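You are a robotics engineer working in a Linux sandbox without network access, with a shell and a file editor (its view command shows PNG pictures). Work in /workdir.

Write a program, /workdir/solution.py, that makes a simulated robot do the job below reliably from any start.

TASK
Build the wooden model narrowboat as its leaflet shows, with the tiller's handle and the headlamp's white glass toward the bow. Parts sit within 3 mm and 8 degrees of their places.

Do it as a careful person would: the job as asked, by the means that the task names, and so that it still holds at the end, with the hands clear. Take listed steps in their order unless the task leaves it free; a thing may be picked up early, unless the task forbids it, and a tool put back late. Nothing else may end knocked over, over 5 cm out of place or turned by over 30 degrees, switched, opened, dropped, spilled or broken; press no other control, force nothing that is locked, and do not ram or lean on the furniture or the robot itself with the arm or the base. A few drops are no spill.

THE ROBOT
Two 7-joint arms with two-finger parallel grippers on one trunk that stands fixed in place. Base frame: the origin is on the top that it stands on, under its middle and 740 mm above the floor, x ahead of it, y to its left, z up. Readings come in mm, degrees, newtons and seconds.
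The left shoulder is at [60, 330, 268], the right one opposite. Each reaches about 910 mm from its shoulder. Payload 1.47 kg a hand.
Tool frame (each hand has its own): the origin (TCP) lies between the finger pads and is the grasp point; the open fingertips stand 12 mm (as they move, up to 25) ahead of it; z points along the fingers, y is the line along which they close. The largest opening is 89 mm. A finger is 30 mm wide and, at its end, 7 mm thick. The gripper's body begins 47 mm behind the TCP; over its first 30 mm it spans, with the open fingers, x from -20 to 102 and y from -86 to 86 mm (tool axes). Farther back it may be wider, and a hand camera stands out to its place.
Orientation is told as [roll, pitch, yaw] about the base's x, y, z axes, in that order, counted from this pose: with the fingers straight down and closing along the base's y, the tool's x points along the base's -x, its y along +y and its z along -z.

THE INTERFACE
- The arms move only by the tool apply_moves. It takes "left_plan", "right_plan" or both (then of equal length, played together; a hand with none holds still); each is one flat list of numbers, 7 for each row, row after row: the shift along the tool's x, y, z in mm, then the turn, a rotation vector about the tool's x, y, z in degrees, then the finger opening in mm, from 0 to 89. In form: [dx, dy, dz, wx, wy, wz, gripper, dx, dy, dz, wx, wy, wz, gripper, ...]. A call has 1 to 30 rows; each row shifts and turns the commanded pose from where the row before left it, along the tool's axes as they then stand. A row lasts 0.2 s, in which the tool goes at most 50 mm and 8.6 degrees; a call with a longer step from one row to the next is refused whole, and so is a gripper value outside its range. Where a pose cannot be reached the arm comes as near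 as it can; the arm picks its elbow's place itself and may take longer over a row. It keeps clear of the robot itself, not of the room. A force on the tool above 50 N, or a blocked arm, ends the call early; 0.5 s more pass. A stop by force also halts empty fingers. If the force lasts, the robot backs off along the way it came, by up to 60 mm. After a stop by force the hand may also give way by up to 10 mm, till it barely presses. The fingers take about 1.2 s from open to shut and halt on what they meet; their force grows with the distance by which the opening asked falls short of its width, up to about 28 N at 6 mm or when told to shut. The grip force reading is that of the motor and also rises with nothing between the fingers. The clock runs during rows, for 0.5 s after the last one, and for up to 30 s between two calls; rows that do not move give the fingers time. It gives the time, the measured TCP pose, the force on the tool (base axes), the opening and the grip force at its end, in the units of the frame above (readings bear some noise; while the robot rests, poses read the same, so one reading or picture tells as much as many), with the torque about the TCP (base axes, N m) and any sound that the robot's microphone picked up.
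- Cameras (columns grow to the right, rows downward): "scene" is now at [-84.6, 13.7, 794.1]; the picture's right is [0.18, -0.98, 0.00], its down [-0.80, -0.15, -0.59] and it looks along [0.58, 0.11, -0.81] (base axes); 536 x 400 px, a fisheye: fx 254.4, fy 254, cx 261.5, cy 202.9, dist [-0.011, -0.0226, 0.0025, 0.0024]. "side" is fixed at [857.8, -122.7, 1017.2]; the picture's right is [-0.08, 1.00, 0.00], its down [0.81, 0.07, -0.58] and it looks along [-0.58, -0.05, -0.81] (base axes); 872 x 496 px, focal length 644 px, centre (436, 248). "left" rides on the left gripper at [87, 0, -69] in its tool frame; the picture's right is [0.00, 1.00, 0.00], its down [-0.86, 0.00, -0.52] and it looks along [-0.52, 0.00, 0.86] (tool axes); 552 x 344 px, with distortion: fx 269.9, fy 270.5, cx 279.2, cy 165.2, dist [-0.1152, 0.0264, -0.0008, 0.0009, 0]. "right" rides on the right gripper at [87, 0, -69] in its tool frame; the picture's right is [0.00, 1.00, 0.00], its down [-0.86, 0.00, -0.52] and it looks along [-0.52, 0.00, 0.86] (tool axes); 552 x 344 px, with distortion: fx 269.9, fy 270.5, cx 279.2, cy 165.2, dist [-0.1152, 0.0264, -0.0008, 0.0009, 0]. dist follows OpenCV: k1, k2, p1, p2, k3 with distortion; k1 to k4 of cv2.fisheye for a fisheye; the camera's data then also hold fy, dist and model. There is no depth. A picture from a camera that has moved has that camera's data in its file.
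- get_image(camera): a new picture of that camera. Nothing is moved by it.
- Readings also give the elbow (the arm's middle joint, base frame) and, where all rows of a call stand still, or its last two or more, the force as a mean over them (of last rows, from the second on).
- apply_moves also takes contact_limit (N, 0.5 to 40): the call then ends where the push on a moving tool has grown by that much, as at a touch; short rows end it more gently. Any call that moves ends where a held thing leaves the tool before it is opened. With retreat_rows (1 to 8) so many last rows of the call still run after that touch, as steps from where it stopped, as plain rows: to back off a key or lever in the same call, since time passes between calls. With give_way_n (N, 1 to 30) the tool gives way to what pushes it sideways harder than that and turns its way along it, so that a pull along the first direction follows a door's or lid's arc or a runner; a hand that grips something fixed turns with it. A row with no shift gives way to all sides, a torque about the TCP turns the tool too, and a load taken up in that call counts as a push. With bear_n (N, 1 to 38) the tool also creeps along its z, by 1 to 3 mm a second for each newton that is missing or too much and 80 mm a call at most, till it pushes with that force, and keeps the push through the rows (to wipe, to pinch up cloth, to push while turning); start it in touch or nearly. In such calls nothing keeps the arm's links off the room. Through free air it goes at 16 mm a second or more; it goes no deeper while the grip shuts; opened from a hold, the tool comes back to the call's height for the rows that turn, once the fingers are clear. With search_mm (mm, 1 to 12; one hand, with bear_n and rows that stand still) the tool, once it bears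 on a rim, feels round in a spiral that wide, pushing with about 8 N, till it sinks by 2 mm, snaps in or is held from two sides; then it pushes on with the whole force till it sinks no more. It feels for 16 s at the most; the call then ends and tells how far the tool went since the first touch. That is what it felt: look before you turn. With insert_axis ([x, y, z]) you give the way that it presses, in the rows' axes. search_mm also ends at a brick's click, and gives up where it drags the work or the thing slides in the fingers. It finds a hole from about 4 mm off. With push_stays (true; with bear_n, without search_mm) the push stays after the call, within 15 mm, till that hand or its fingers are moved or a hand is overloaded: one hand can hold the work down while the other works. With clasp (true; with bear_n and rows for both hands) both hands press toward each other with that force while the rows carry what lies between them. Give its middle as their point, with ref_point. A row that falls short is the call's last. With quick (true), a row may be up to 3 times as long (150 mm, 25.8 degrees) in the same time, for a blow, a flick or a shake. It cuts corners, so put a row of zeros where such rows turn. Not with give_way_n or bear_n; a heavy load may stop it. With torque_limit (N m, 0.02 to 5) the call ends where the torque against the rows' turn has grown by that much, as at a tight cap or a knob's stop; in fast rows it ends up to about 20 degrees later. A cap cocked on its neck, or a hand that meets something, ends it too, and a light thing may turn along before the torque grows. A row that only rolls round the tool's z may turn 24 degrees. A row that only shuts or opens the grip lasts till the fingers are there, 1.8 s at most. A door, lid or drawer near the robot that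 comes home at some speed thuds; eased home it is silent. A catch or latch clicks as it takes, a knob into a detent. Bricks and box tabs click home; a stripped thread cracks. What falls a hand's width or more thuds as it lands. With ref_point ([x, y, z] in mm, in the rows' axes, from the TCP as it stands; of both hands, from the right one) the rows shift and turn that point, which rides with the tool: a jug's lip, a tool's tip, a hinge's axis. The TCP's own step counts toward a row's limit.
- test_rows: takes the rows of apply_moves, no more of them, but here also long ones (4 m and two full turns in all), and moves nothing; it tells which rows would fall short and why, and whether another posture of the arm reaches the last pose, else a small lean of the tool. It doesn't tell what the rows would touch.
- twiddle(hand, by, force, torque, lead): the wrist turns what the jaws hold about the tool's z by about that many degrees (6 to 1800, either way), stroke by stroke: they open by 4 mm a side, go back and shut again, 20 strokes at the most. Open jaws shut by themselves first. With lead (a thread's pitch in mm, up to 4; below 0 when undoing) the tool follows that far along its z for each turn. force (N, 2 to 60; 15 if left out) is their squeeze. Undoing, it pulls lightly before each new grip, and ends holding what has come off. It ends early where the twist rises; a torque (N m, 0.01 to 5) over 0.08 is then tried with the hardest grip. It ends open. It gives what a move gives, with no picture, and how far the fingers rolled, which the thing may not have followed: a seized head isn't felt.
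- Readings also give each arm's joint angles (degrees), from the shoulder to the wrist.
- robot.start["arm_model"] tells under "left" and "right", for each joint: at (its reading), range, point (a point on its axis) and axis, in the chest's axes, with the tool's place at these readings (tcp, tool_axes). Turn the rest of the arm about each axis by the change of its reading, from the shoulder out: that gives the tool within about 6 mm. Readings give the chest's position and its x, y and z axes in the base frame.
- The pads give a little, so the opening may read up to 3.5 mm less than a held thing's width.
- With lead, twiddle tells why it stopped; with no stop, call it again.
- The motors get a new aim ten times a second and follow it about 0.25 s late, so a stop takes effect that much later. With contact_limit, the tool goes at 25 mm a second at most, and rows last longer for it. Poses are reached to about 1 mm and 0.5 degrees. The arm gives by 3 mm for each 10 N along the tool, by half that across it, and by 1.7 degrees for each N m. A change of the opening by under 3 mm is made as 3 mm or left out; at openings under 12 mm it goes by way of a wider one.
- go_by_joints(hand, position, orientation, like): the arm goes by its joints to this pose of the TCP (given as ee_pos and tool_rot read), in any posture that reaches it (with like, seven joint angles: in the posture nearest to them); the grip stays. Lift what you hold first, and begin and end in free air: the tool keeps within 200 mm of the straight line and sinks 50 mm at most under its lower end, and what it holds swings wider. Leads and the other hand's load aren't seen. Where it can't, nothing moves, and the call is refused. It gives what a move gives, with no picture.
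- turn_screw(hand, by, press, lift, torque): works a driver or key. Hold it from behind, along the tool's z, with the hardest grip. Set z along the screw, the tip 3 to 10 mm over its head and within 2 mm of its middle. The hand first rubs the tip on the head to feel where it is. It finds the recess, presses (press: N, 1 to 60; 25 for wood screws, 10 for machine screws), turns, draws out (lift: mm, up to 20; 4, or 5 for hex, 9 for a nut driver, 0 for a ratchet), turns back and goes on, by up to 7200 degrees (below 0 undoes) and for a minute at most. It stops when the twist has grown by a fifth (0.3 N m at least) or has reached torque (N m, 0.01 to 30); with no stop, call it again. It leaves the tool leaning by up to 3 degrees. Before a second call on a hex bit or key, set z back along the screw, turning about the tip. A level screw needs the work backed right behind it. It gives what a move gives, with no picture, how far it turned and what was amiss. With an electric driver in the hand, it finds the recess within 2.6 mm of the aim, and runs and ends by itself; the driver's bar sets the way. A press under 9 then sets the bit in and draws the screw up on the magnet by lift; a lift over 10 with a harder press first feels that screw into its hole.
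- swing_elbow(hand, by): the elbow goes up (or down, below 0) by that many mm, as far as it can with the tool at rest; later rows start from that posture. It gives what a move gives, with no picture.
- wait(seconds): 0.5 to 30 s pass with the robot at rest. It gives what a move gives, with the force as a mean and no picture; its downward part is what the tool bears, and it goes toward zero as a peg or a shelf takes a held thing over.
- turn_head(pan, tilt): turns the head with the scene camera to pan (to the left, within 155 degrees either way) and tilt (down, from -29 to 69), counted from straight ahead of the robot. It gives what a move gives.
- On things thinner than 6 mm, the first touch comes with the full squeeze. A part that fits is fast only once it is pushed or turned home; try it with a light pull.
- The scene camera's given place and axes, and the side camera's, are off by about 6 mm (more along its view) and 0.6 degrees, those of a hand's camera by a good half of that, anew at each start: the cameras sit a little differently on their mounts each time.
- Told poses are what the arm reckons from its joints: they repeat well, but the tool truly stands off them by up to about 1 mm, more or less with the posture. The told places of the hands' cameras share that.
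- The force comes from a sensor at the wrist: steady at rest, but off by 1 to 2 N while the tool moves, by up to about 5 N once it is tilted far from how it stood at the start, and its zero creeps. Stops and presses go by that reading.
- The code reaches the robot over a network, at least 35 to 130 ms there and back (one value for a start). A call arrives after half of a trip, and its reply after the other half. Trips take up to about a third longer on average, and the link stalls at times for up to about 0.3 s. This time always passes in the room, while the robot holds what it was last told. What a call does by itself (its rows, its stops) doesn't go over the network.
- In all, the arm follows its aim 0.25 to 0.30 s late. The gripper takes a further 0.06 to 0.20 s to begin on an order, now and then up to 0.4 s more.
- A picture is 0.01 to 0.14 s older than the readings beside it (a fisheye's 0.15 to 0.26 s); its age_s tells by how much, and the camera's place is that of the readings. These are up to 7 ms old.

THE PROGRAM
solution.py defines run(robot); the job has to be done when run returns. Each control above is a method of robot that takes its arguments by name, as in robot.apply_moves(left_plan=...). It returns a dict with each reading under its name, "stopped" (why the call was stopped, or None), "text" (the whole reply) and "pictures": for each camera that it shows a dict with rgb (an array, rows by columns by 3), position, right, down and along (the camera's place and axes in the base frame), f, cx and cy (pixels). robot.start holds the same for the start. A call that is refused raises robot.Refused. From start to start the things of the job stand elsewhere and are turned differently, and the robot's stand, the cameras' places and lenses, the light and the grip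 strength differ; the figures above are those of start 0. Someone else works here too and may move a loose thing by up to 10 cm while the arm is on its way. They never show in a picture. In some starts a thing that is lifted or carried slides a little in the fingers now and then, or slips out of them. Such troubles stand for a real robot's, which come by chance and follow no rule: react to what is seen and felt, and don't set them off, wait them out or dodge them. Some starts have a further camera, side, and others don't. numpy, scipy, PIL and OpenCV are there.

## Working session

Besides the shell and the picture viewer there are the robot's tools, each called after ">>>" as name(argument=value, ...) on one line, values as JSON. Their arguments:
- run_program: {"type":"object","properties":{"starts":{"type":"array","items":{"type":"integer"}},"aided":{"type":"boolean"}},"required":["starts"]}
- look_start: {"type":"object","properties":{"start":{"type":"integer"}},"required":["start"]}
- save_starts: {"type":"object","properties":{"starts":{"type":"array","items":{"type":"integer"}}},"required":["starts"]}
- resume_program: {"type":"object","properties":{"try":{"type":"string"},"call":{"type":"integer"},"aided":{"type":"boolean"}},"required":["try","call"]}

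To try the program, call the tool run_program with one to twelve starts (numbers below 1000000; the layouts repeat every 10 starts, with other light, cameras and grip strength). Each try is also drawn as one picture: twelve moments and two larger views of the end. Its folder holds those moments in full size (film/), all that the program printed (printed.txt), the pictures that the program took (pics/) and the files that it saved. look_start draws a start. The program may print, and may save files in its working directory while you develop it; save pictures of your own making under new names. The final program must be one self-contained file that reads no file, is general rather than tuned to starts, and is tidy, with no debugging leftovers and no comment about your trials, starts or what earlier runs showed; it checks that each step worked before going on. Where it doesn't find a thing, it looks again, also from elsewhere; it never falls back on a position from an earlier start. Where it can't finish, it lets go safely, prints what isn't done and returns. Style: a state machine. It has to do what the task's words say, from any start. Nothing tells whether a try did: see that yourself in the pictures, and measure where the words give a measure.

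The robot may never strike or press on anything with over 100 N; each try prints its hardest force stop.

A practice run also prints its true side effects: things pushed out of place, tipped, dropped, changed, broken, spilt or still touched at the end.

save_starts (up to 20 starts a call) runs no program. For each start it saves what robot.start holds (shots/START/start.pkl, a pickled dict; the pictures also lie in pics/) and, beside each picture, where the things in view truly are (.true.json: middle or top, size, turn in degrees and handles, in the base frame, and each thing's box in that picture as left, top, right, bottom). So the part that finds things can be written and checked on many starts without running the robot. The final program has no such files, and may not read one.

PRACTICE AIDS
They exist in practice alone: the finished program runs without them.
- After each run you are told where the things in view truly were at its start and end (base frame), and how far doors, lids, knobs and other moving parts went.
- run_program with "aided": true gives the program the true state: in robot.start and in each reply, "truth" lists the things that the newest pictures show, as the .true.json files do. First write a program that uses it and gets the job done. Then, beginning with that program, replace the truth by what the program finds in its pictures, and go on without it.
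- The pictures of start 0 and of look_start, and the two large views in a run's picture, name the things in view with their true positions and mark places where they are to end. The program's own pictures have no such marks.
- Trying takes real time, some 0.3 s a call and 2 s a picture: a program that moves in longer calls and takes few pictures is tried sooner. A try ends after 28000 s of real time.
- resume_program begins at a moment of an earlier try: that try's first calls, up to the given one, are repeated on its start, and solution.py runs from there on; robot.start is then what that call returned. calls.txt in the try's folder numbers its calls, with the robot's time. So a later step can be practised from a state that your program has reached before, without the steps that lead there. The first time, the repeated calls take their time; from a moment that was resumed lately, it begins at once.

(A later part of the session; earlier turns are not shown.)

```bash
cd /workdir && ls && wc -l src/* && cat build.py
```

```text
build.py
dev
pics
runs
sheet.py
shots
solution.py
src
start0
v
   222 src/a_geometry.py
   238 src/b_kit.py
   220 src/c_vision.py
   328 src/c_vision2.py
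   153 src/d_body.py
   341 src/e_motion.py
   298 src/f_bench.py
   364 src/g_grasp.py
   473 src/h_job.py
  2637 total
"""build.py final | dev [extra files]: LOG(/SHOW( lines are dev-only."""
import sys,glob,re
text=''.join(open(f).read() for f in sorted(glob.glob('/workdir/src/*.py')))
if sys.argv[1]=='final':
    text=''.join(l for l in text.splitlines(True) if not re.match(r'\s*(LOG|SHOW)\(',l))
else:
    text+=open('/workdir/dev/hook.py').read()+''.join(open(f).read() if f[0]!='@' else 'RESUME=%r\n'%glob.glob('/workdir/runs/%s*/ck%s.pkl'%tuple(f[1:].split(':')))[0] for f in sys.argv[2:])
compile(text,'solution.py','exec'); open('/workdir/solution.py','w').write(text); print(len(text.splitlines()),'lines')
```

```bash
cd /workdir && cat src/a_geometry.py src/b_kit.py
```

```text
"""Builds the wooden model narrowboat with two arms and their hand cameras.

Lengths are in mm, angles in degrees, poses are 4x4 matrices in the base frame.
"""
import collections
import contextlib
import dataclasses
import enum
import functools
import itertools

import cv2
import numpy as np
from scipy.linalg import block_diag
from scipy.spatial import ConvexHull
from scipy.spatial.transform import Rotation

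# ---------------------------------------------------------------- geometry

X, Y, Z = np.eye(3)
FINGERS_DOWN = np.diag([-1.0, 1.0, -1.0])


def unit(v):
    v = np.asarray(v, float)
    return v / (np.linalg.norm(v, axis=-1, keepdims=True) + 1e-12)


def frame(position=(0, 0, 0), rotation=None):
    pose = np.eye(4)
    pose[:3, 3] = position
    if rotation is not None:
        pose[:3, :3] = rotation
    return pose


def turn(rotvec):
    return frame(rotation=Rotation.from_rotvec(rotvec, degrees=True).as_matrix())


def flat(x, y, yaw, z=0.0):
    return frame((x, y, z)) @ turn(Z * yaw)


def raised(pose, height):
    return pose + np.multiply.outer(height, frame(Z) - np.eye(4))


def inverse(pose):
    return frame(-pose[:3, :3].T @ pose[:3, 3], pose[:3, :3].T)


def carry(pose, points):
    return np.asarray(points, float) @ pose[:3, :3].T + pose[:3, 3]


def nudge(pose, step, pivot=(0, 0, 0)):
    """The pose shifted by step[:3] and turned by step[3:] about its point `pivot` (outer axes)."""
    centre = carry(pose, pivot)
    return frame(centre + step[:3]) @ turn(step[3:]) @ frame(-centre) @ pose


def rotvec_of(pose):
    return Rotation.from_matrix(pose[:3, :3]).as_rotvec(degrees=True)


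def angle_between(a, b):
    return np.degrees(np.arccos(np.clip((unit(a) * unit(b)).sum(-1), -1, 1)))


def swing(a, b):
    """The least turn that takes direction a to direction b."""
    axis = np.cross(unit(a), unit(b))
    if np.linalg.norm(axis) < 1e-9:
        axis = np.cross(a, X if abs(unit(a)[0]) < 0.9 else Y)
    return turn(unit(axis) * angle_between(a, b))


def gap_between(a, b, point=(0, 0, 0)):
    """How far two poses differ: distance of `point`, and angle."""
    return (np.linalg.norm(carry(a, point) - carry(b, point)),
            np.linalg.norm(rotvec_of(inverse(a) @ b)))


def yaw_of(pose):
    return np.degrees(np.arctan2(pose[1, 0], pose[0, 0]))


class Solid:
    """A convex body between two outlines that have equally many corners."""

    def __init__(self, low, high, paint):
        self.low, self.high, self.paint = np.array(low, float), np.array(high, float), paint
        low, high = self.low, self.high
        self.corners = np.vstack([low, high])
        self.centre, self.least, self.most = self.corners.mean(0), self.corners.min(0), self.corners.max(0)
        self.radius = float(np.linalg.norm(self.corners - self.centre, axis=1).max())
        low2, high2 = np.roll(low, -1, 0), np.roll(high, -1, 0)
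        caps = [np.cross(a, b).sum(0) for a, b in ((low, low2), (high, high2))]
        normals = unit(np.vstack([np.cross(high2 - low, high - low2), caps]))
        anchors = np.vstack([low, low[0], high[0]])
        self.normals = normals * np.sign(((anchors - self.centre) * normals).sum(1))[:, None]
        self.offsets = (self.normals * anchors).sum(1)

    def moved(self, pose):
        return Solid(carry(pose, self.low), carry(pose, self.high), self.paint)

    def clearance(self, points):
        """A lower bound of the points' distances from the body; below 0 inside it."""
        return (points @ self.normals.T - self.offsets).max(-1)

    def edges(self):
        """Each edge's two ends and two faces."""
        n = len(self.low)
        for i in range(n):
            yield self.low[i], self.low[(i + 1) % n], i, n
            yield self.high[i], self.high[(i + 1) % n], i, n + 1
            yield self.low[i], self.high[i], i, (i - 1) % n

    def triangles(self):
        """Each triangle of the surface and its face."""
        n, low, high = len(self.low), self.low, self.high
        for i in range(n):
            j = (i + 1) % n
            yield (low[i], low[j], high[j]), i
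            yield (low[i], high[j], high[i]), i
            yield (low[i], low[j], low.mean(0)), n
            yield (high[i], high[j], high.mean(0)), n + 1


def prism(outline, bottom, top, paint):
    return Solid([(x, y, bottom) for x, y in outline], [(x, y, top) for x, y in outline], paint)


def box(xs, ys, zs, paint):
    (a, b), (c, d) = xs, ys
    return prism([(a, c), (b, c), (b, d), (a, d)], *zs, paint)


def block(length, width, bottom, top, paint, x=0.0):
    return box((x - length / 2, x + length / 2), (-width / 2, width / 2), (bottom, top), paint)


def lathe(profile, paint, x=0.0, sides=20):
    """The solids of a turned piece; its profile lists (radius, height)."""
    a = np.arange(sides) * 2 * np.pi / sides
    rings = [np.c_[x + r * np.cos(a), r * np.sin(a), np.full(sides, z)] for r, z in profile]
    return [Solid(low, high, paint) for low, high in zip(rings, rings[1:]) if high[0, 2] > low[0, 2]]


def rod(radius, bottom, top, paint, x=0.0, sides=20):
    return lathe([(radius, bottom), (radius, top)], paint, x, sides)


def mirrored(half):
    return list(half) + [(x, -y) for x, y in reversed(half)]


def moved(solids, pose):
    return [solid.moved(pose) for solid in solids]


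def cast(solids, origin, rays):
    """Depth, paint (-1 for a miss) and normal of what each unit ray meets first."""
    depth = np.full(len(rays), np.inf)
    paint = np.full(len(rays), -1)
    normal = np.zeros((len(rays), 3))
    for solid in solids:
        to_centre = solid.centre - origin
        near = np.flatnonzero(to_centre @ to_centre - (rays @ to_centre) ** 2 < solid.radius ** 2)
        if not len(near):
            continue
        slope = rays[near] @ solid.normals.T
        reach = (solid.offsets - solid.normals @ origin) / np.where(slope == 0, 1e-12, slope)
        entries = np.where(slope < 0, reach, -np.inf)
        entry = entries.max(1)
        hit = (entry < np.where(slope >= 0, reach, np.inf).min(1)) & (entry > 0) & (entry < depth[near])
        depth[near[hit]], paint[near[hit]] = entry[hit], solid.paint
        normal[near[hit]] = solid.normals[entries[hit].argmax(1)]
    return depth, paint, normal


class Shape:
    """Solids in a thing's own frame, with points spread over their edges and their surface."""

    def __init__(self, solids, step=1.5, samples=400, spots=()):
        self.solids = solids
        self.spots = spots  # telling places on level faces: point, normal, and whether a hole is there
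        self.corners = np.vstack([solid.corners for solid in solids])
        self.corners = self.corners[ConvexHull(self.corners).vertices]
        self.centre = (self.corners.min(0) + self.corners.max(0)) / 2
        self.radius = float(np.linalg.norm(self.corners - self.centre, axis=1).max())
        self._spread_on_edges(step)
        self._spread_on_surface(samples)

    def _spread_on_edges(self, step):
        rows = []
        for solid in self.solids:
            for a, b, one, other in solid.edges():
                length = np.linalg.norm(b - a)
                if length > 0.8:
                    count = max(1, round(length / step), min(3, round(length / 1.5)))
                    rest = np.r_[(b - a) / length, solid.normals[one], solid.normals[other]]
                    rows += [np.r_[a + (b - a) * (k + 0.5) / count, rest] for k in range(count)]
        rows = np.array(rows)
        rows = rows[self.clearance(rows[:, :3]) > -0.05]
        self.edge, self.tangent, self.face_a, self.face_b = np.hsplit(rows, 4)

    def _spread_on_surface(self, samples):
        faces = [(corners, solid.normals[face], solid.paint)
                 for solid in self.solids for corners, face in solid.triangles()]
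        corners, normals, paints = (np.array(column) for column in zip(*faces))
        areas = np.linalg.norm(np.cross(corners[:, 1] - corners[:, 0], corners[:, 2] - corners[:, 0]), axis=1) / 2
        chosen = np.searchsorted(np.cumsum(areas), (np.arange(samples) + 0.5) / samples * areas.sum())
        shares = np.random.default_rng(0).dirichlet([1, 1, 1], samples)
        points = (corners[chosen] * shares[:, :, None]).sum(1)
        bare = self.clearance(points + 0.01 * normals[chosen]) > 0
        self.skin, self.skin_normal, self.skin_paint = points[bare], normals[chosen][bare], paints[chosen][bare]
        self.skin_area = areas.sum() / samples

    def clearance(self, points):
        return np.min([solid.clearance(points) for solid in self.solids], axis=0)


# ---------------------------------------------------------------- the kit

RED, GREEN, BLUE, ORANGE, YELLOW, BRASS, BLACK, CREAM, GREY, WALNUT, PINE, WHITE, TABLE = range(13)
INK = 0.03  # thickness given to painted marks and to the mouths of holes
DECK, CABIN_HEIGHT, ROOF_THICKNESS = 42.0, 34.0, 9.0
BOARD_HEIGHT, REST_HEIGHT = 16.0, 12.0
DECK_OUTLINE = mirrored([(-190, 12), (-183, 25), (-165, 34), (110, 34), (140, 29), (170, 17), (192, 2)])
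SIDEWAYS = frame(rotation=[[0, 0, 1], [1, 0, 0], [0, 1, 0]])  # stands a drawing up, facing along x


def dowel(bottom, top, x=0.0, paint=PINE):
    return rod(2.9, bottom, top, paint, x, sides=12)


def hull_solids():
    strake = np.add(DECK_OUTLINE, np.sign(DECK_OUTLINE))
    solids = [prism(DECK_OUTLINE, 12.4, 30, BLACK), prism(strake, 29.4, 31.3, CREAM),
              prism(DECK_OUTLINE, 30, DECK, GREY), block(6.4, 24.6, DECK, DECK + INK, BLACK, 125)]
    solids += [block(6.4, 6.4, DECK, DECK + INK, BLACK, x) for x in (-172, 163)]
    for x in (-129, -81, -58, -30, -7, 90):
        solids += dowel(DECK, DECK + 8.5, x)
    return solids


def plinth_solids():
    layers = [block(420 - 2 * inset, 100 - 2 * inset, z, z + 1, WALNUT).low
              for inset, z in ((2.6, 0), (0, 2.6), (0, 9.8), (2.6, 12.4))]
    return [Solid(low, high, WALNUT) for low, high in zip(layers, layers[1:])]


def cabin_solids(length, paint, peg):
    solids = [block(length, 56, 0, CABIN_HEIGHT, paint)]
    for end in (-1, 1):
        solids += rod(3.4, -INK, 0, BLACK, end * (length / 2 - 11), sides=12)
    return solids + (dowel(CABIN_HEIGHT, CABIN_HEIGHT + 8) if peg else [])


def roof_solids():
    top = ROOF_THICKNESS
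    solids = [block(245, 58, 0, top, CREAM)] + rod(8, top, top + 8, PINE, 27.5)
    solids += [box((-118.5, 118.5), (side * 24.5, side * 28.7), (top, top + 2), RED) for side in (-1, 1)]
    for x in (-107.5, -85.5, -55.5, -15.5, 61, 101.5):
        solids += rod(3.2, -INK, top + INK, BLACK, x, sides=12)
    return solids


def striped(heights, paints, piece):
    return [solid for low, high, paint in zip(heights, heights[1:], itertools.cycle(paints))
            for solid in piece(low, high, paint)]


def chimney_solids():
    return dowel(-7.5, 0) + striped([0, 20, 23.3, 26.2, 29.5, 32.4, 35.7, 36.4], [BLACK, BRASS],
                                    lambda low, high, paint: rod(6.8, low, high, paint))


def can_solids():
    def belt(low, high, paint):
        return lathe([(10.5 - low / 36, low), (10.5 - high / 36, high)], paint)

    return (dowel(-7.5, 0) + striped([0, 2, 4.4, 14.6, 17, 18], [YELLOW, RED], belt)
            + lathe([(10, 18), (7.2, 21.5), (6.7, 24.4), (2, 26)], YELLOW))


def vent_solids():
    return dowel(-7.5, 0, paint=BRASS) + lathe(
        [(7, 0), (7, 5), (10, 5), (10, 11), (7.7, 13.4), (4.2, 15)], BRASS)


def ring_solids():
    angles = np.linspace(0, 2 * np.pi, 21)
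    return [prism([(r * np.cos(t), r * np.sin(t)) for r, t in ((8.7, a), (16.5, a), (16.5, b), (8.7, b))],
                  0, 9, ORANGE) for a, b in zip(angles, angles[1:])]


def tiller_solids():
    post = striped([0, 10.2, 15, 24.1, 28.9, 49.3], [RED, CREAM],
                   lambda low, high, paint: [block(12, 12, low, high, paint)])
    handle = moved(rod(2.9, 0, 27.6, CREAM, sides=12), frame((0, 0, 40.6)) @ turn(Y * 82))
    return [block(6, 6, -9, 0, PINE)] + post + handle


def lamp_solids():
    drum = lathe([(5.2, -7.8), (7.9, -4.2), (7.9, 7)], BRASS) + lathe([(6.8, 7), (3, 8.9)], WHITE)
    return [block(6, 6, -9, 0, BRASS), block(10.8, 10.8, 0, 11, BRASS)] + moved(drum, frame((0, 0, 19)) @ SIDEWAYS)


def bow_board_solids():
    def diamond(size, depth, paint):
        return prism([(size, 18), (0, 18 + size), (-size, 18), (0, 18 - size)], -depth, depth, paint)

    plate = prism([(25.7, 0), (25.7, 10), (6, 40), (-6, 40), (-25.7, 10), (-25.7, 0)], -4, 4, BLUE)
    return [block(6, 24, -9, 0, PINE)] + moved(
        [plate, diamond(13.3, 4 + INK, CREAM), diamond(6.1, 4 + 2 * INK, RED)], SIDEWAYS)


def peg_board_solids():
    top = BOARD_HEIGHT
    solids = [block(210, 140, 0, top, WALNUT)]
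    for x in (-78, -26, 26, 78):
        solids += moved(rod(4, top, top + INK, BLACK, x, sides=12), frame(35 * Y))
    return solids + moved([block(8, 8, top, top + INK, BLACK, x) for x in (-26, 26)], frame(-35 * Y))


def roof_rest_solids():
    return [block(12, 60, 0, REST_HEIGHT, PINE, x) for x in (-75, 75)] + [block(138, 12, 0, 4, PINE)]


def leaflet_solids(height=258):
    foot = [(0, -210, 4), (2, -210, 4), (2, 210, 4), (0, 210, 4)]
    return [Solid(foot, np.add(foot, (0.575 * height, 0, height)), WHITE)]


@dataclasses.dataclass(eq=False)
class Pinch:
    """Two faces by which a part can be held: the axis across them, their distance, and the patch they share."""
    axis: np.ndarray
    width: float
    least: tuple
    most: tuple
    flaw: float = 0.0
    rough: bool = False  # whether the part may turn as the fingers shut
    ledges: tuple = ()  # the part's own planes that the fingertips have to stay above: direction and level


@dataclasses.dataclass
class Topple:
    """A way to bring a part onto a side that the hand cannot set it on: it is let go leaning, and settles."""
    before: np.ndarray  # the direction in its own frame that points at the table
    after: np.ndarray
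    pinches: tuple = ()  # if not the usual ones


@dataclasses.dataclass(eq=False)
class Kind:
    """A kind of thing: its shape, the paints that give it away, and how it can lie and be held."""
    name: str
    shape: Shape
    keys: tuple
    downs: tuple = ()  # directions in its own frame that may point at the table, besides -z
    folds: int = 1  # in how many turns about its z it is the same
    pinches: tuple = ()
    perch: float = 0.0  # the height of its origin when it sits on its holder
    count: int = 1
    tippy: bool = False  # whether it would topple if it were stood upright on the table
    lookalikes: tuple = ()  # turns about its z after which it looks much the same, but is not
    flips: tuple = ()  # turns after which only its holes tell that it is not the same
    topples: tuple = ()
    sought: Shape = None  # what is matched in a rough search, if not its shape

    def __post_init__(self):
        self.sought = self.sought or self.shape
        self.rests = [self.lying(down) for down in (-Z, *self.downs)]
        self.stands = self.rests[self.tippy:]
        self.turns = [turn(Z * 360 * k / self.folds) for k in range(self.folds)]
        self.small = self.shape.radius < 38

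    def grounded(self, pose, level=0.0):
        return frame(Z * (level - carry(pose, self.shape.corners)[:, 2].min())) @ pose

    def lying(self, down, level=0.0):
        return self.grounded(swing(down, -Z), level)


def leaning(*angles):
    return tuple(carry(turn(X * angle), -Z) for angle in angles)


def cabin(name, length, paint, peg):
    top = CABIN_HEIGHT
    pinches = (Pinch(Y, 56, (-16, 0, 4), (16, 0, top)), Pinch(Z, top, (-24, -28, top / 2), (24, 28, top / 2), 9))
    if length < 75:
        pinches += (Pinch(X, length, (0, -16, 4), (0, 16, top), 4),)
    spots = [(X * end * (length / 2 - 11) + Z * height, normal, not height)
             for end in (-1, 1) for height, normal in ((0, -Z), (top, Z))]
    return Kind(name, Shape(cabin_solids(length, paint, peg), 2.5, spots=spots), (paint,),
                (X, Y, unit((0, 0.28, 1)) if peg else Z), 2, pinches,
                lookalikes=QUARTERS[1:2] * (length < 60), flips=(frame(Z * top) @ turn(X * 180),))


def roof_topples():
    """A roof on its back is turned over by one end; one that stands or leans on an edge is laid down by the other."""
    for side in (-1, 1):
        by_end = Pinch(Y, 58, (side * 104 - 16, 0, 0), (side * 104 + 16, 0, ROOF_THICKNESS))
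        by_edge = tuple(Pinch(Z, 11, (x - 16, side * 26.5 - 2, 5.5), (x + 16, side * 26.5 + 2, 5.5), abs(x) / 25)
                        for x in (0, -100, 100))
        yield Topple(carry(turn(Y * side * 45), -Z), -Z, (by_end,))
        yield Topple(*leaning(-side * 65), -Z, by_edge)


ROUND = 24
QUARTERS = [turn(Z * angle) for angle in (0, 90, 180, 270)]
HULL = Kind("hull", Shape(plinth_solids() + hull_solids(), 4, 2400), (GREY,))
PEG_BOARD = Kind("peg board", Shape(peg_board_solids(), 4), (WALNUT,),
                 sought=Shape(peg_board_solids() + [block(270, 200, 0, INK, TABLE)], 50, 900))
LEAFLET = Kind("leaflet", Shape(leaflet_solids(), 6), (WHITE,),
               sought=Shape(leaflet_solids(70) + [box((-24, -2), (-235, 235), (0, INK), TABLE)], 50, 600))
RED_CABIN, BLUE_CABIN = cabin("red cabin", 70, RED, True), cabin("blue cabin", 50, BLUE, False)
GREEN_CABIN = cabin("green cabin", 119, GREEN, True)
ROOF = Kind("roof", Shape(roof_solids(), 3), (CREAM,), (Y, unit((-0.0435, 0, 1))), 1,
            (Pinch(Y, 58, (-16, 0, 0), (16, 0, ROOF_THICKNESS)),
             Pinch(X, 16, (27.5, 0, ROOF_THICKNESS), (27.5, 0, 17), 4, ledges=((Z, ROOF_THICKNESS),))),
            REST_HEIGHT, lookalikes=QUARTERS[2:3], topples=tuple(roof_topples()))
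CHIMNEY = Kind("chimney", Shape(chimney_solids()), (BLACK, BRASS), leaning(90, 180), ROUND,
               (Pinch(Y, 13.6, (0, 0, 0), (0, 0, 36)),))
CAN = Kind("water can", Shape(can_solids()), (YELLOW,), leaning(91.6, 150), ROUND,
           (Pinch(Y, 20.6, (0, 0, 0), (0, 0, 18)),))
VENT = Kind("vent", Shape(vent_solids()), (BRASS,), leaning(60, 90, 180), ROUND,
            (Pinch(Y, 20, (0, 0, 5), (0, 0, 11)),), count=2, topples=(Topple(*leaning(105, 90)),))
RING = Kind("life ring", Shape(ring_solids()), (ORANGE,), leaning(25, 50, 90), ROUND,
            (Pinch(Y, 33, (0, 0, 0), (0, 0, 9)),))
TILLER = Kind("tiller", Shape(tiller_solids()), (RED,), (Y, -Y, -X), 1,
              (Pinch(X, 12, (0, -6, 0), (0, 6, 25)), Pinch(Y, 12, (-6, 0, 20), (6, 0, 49))), tippy=True,
              lookalikes=QUARTERS[1:])
LAMP = Kind("headlamp", Shape(lamp_solids()), (BRASS,), tuple(unit(np.array([X, -X, Y, -Y]) - 0.18 * Z)), 1,
            (Pinch(Y, 15.8, (-4.2, 0, 17), (7, 0, 21)), Pinch(X, 16.7, (0, -2.5, 16.5), (0, 2.5, 21.5), 3)),
            lookalikes=QUARTERS[1:])
BOW_BOARD = Kind("bow board", Shape(bow_board_solids()), (BLUE,), (X,), 2,
                 (Pinch(Y, 51.4, (-4, 0, 0), (4, 0, 10)), Pinch(X, 8, (0, -12, 0), (0, 12, 30), 4)), BOARD_HEIGHT,
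                 tippy=True)
FIXTURES, CABINS = (HULL, PEG_BOARD, LEAFLET), (RED_CABIN, BLUE_CABIN, GREEN_CABIN)

ROOF_LEVEL = DECK + CABIN_HEIGHT
ROOF_TOP = ROOF_LEVEL + ROOF_THICKNESS
# The leaflet's order, and each part's seat: along the hull toward the bow, and above the table.
STEPS = ((RED_CABIN, -105, DECK), (BLUE_CABIN, -44, DECK), (GREEN_CABIN, 41.5, DECK), (ROOF, -19.5, ROOF_LEVEL),
         (CHIMNEY, -127, ROOF_TOP), (CAN, -75, ROOF_TOP), (VENT, -35, ROOF_TOP), (VENT, 82, ROOF_TOP),
         (RING, 8, ROOF_TOP), (TILLER, -172, DECK), (BOW_BOARD, 125, DECK), (LAMP, 163, DECK))
AWAY_FROM_NEIGHBOUR = {BLUE_CABIN: 1, GREEN_CABIN: 1, TILLER: -1}  # along the hull, where the gap is a narrow one
PARTS = tuple(dict.fromkeys(kind for kind, _, _ in STEPS))


def seated_solids(steps):
    """The solids of some steps' parts, in the hull's frame."""
    return [solid for kind, x, z in (STEPS[step] for step in steps)
            for solid in moved(kind.shape.solids, frame((x, 0, z)))]
```

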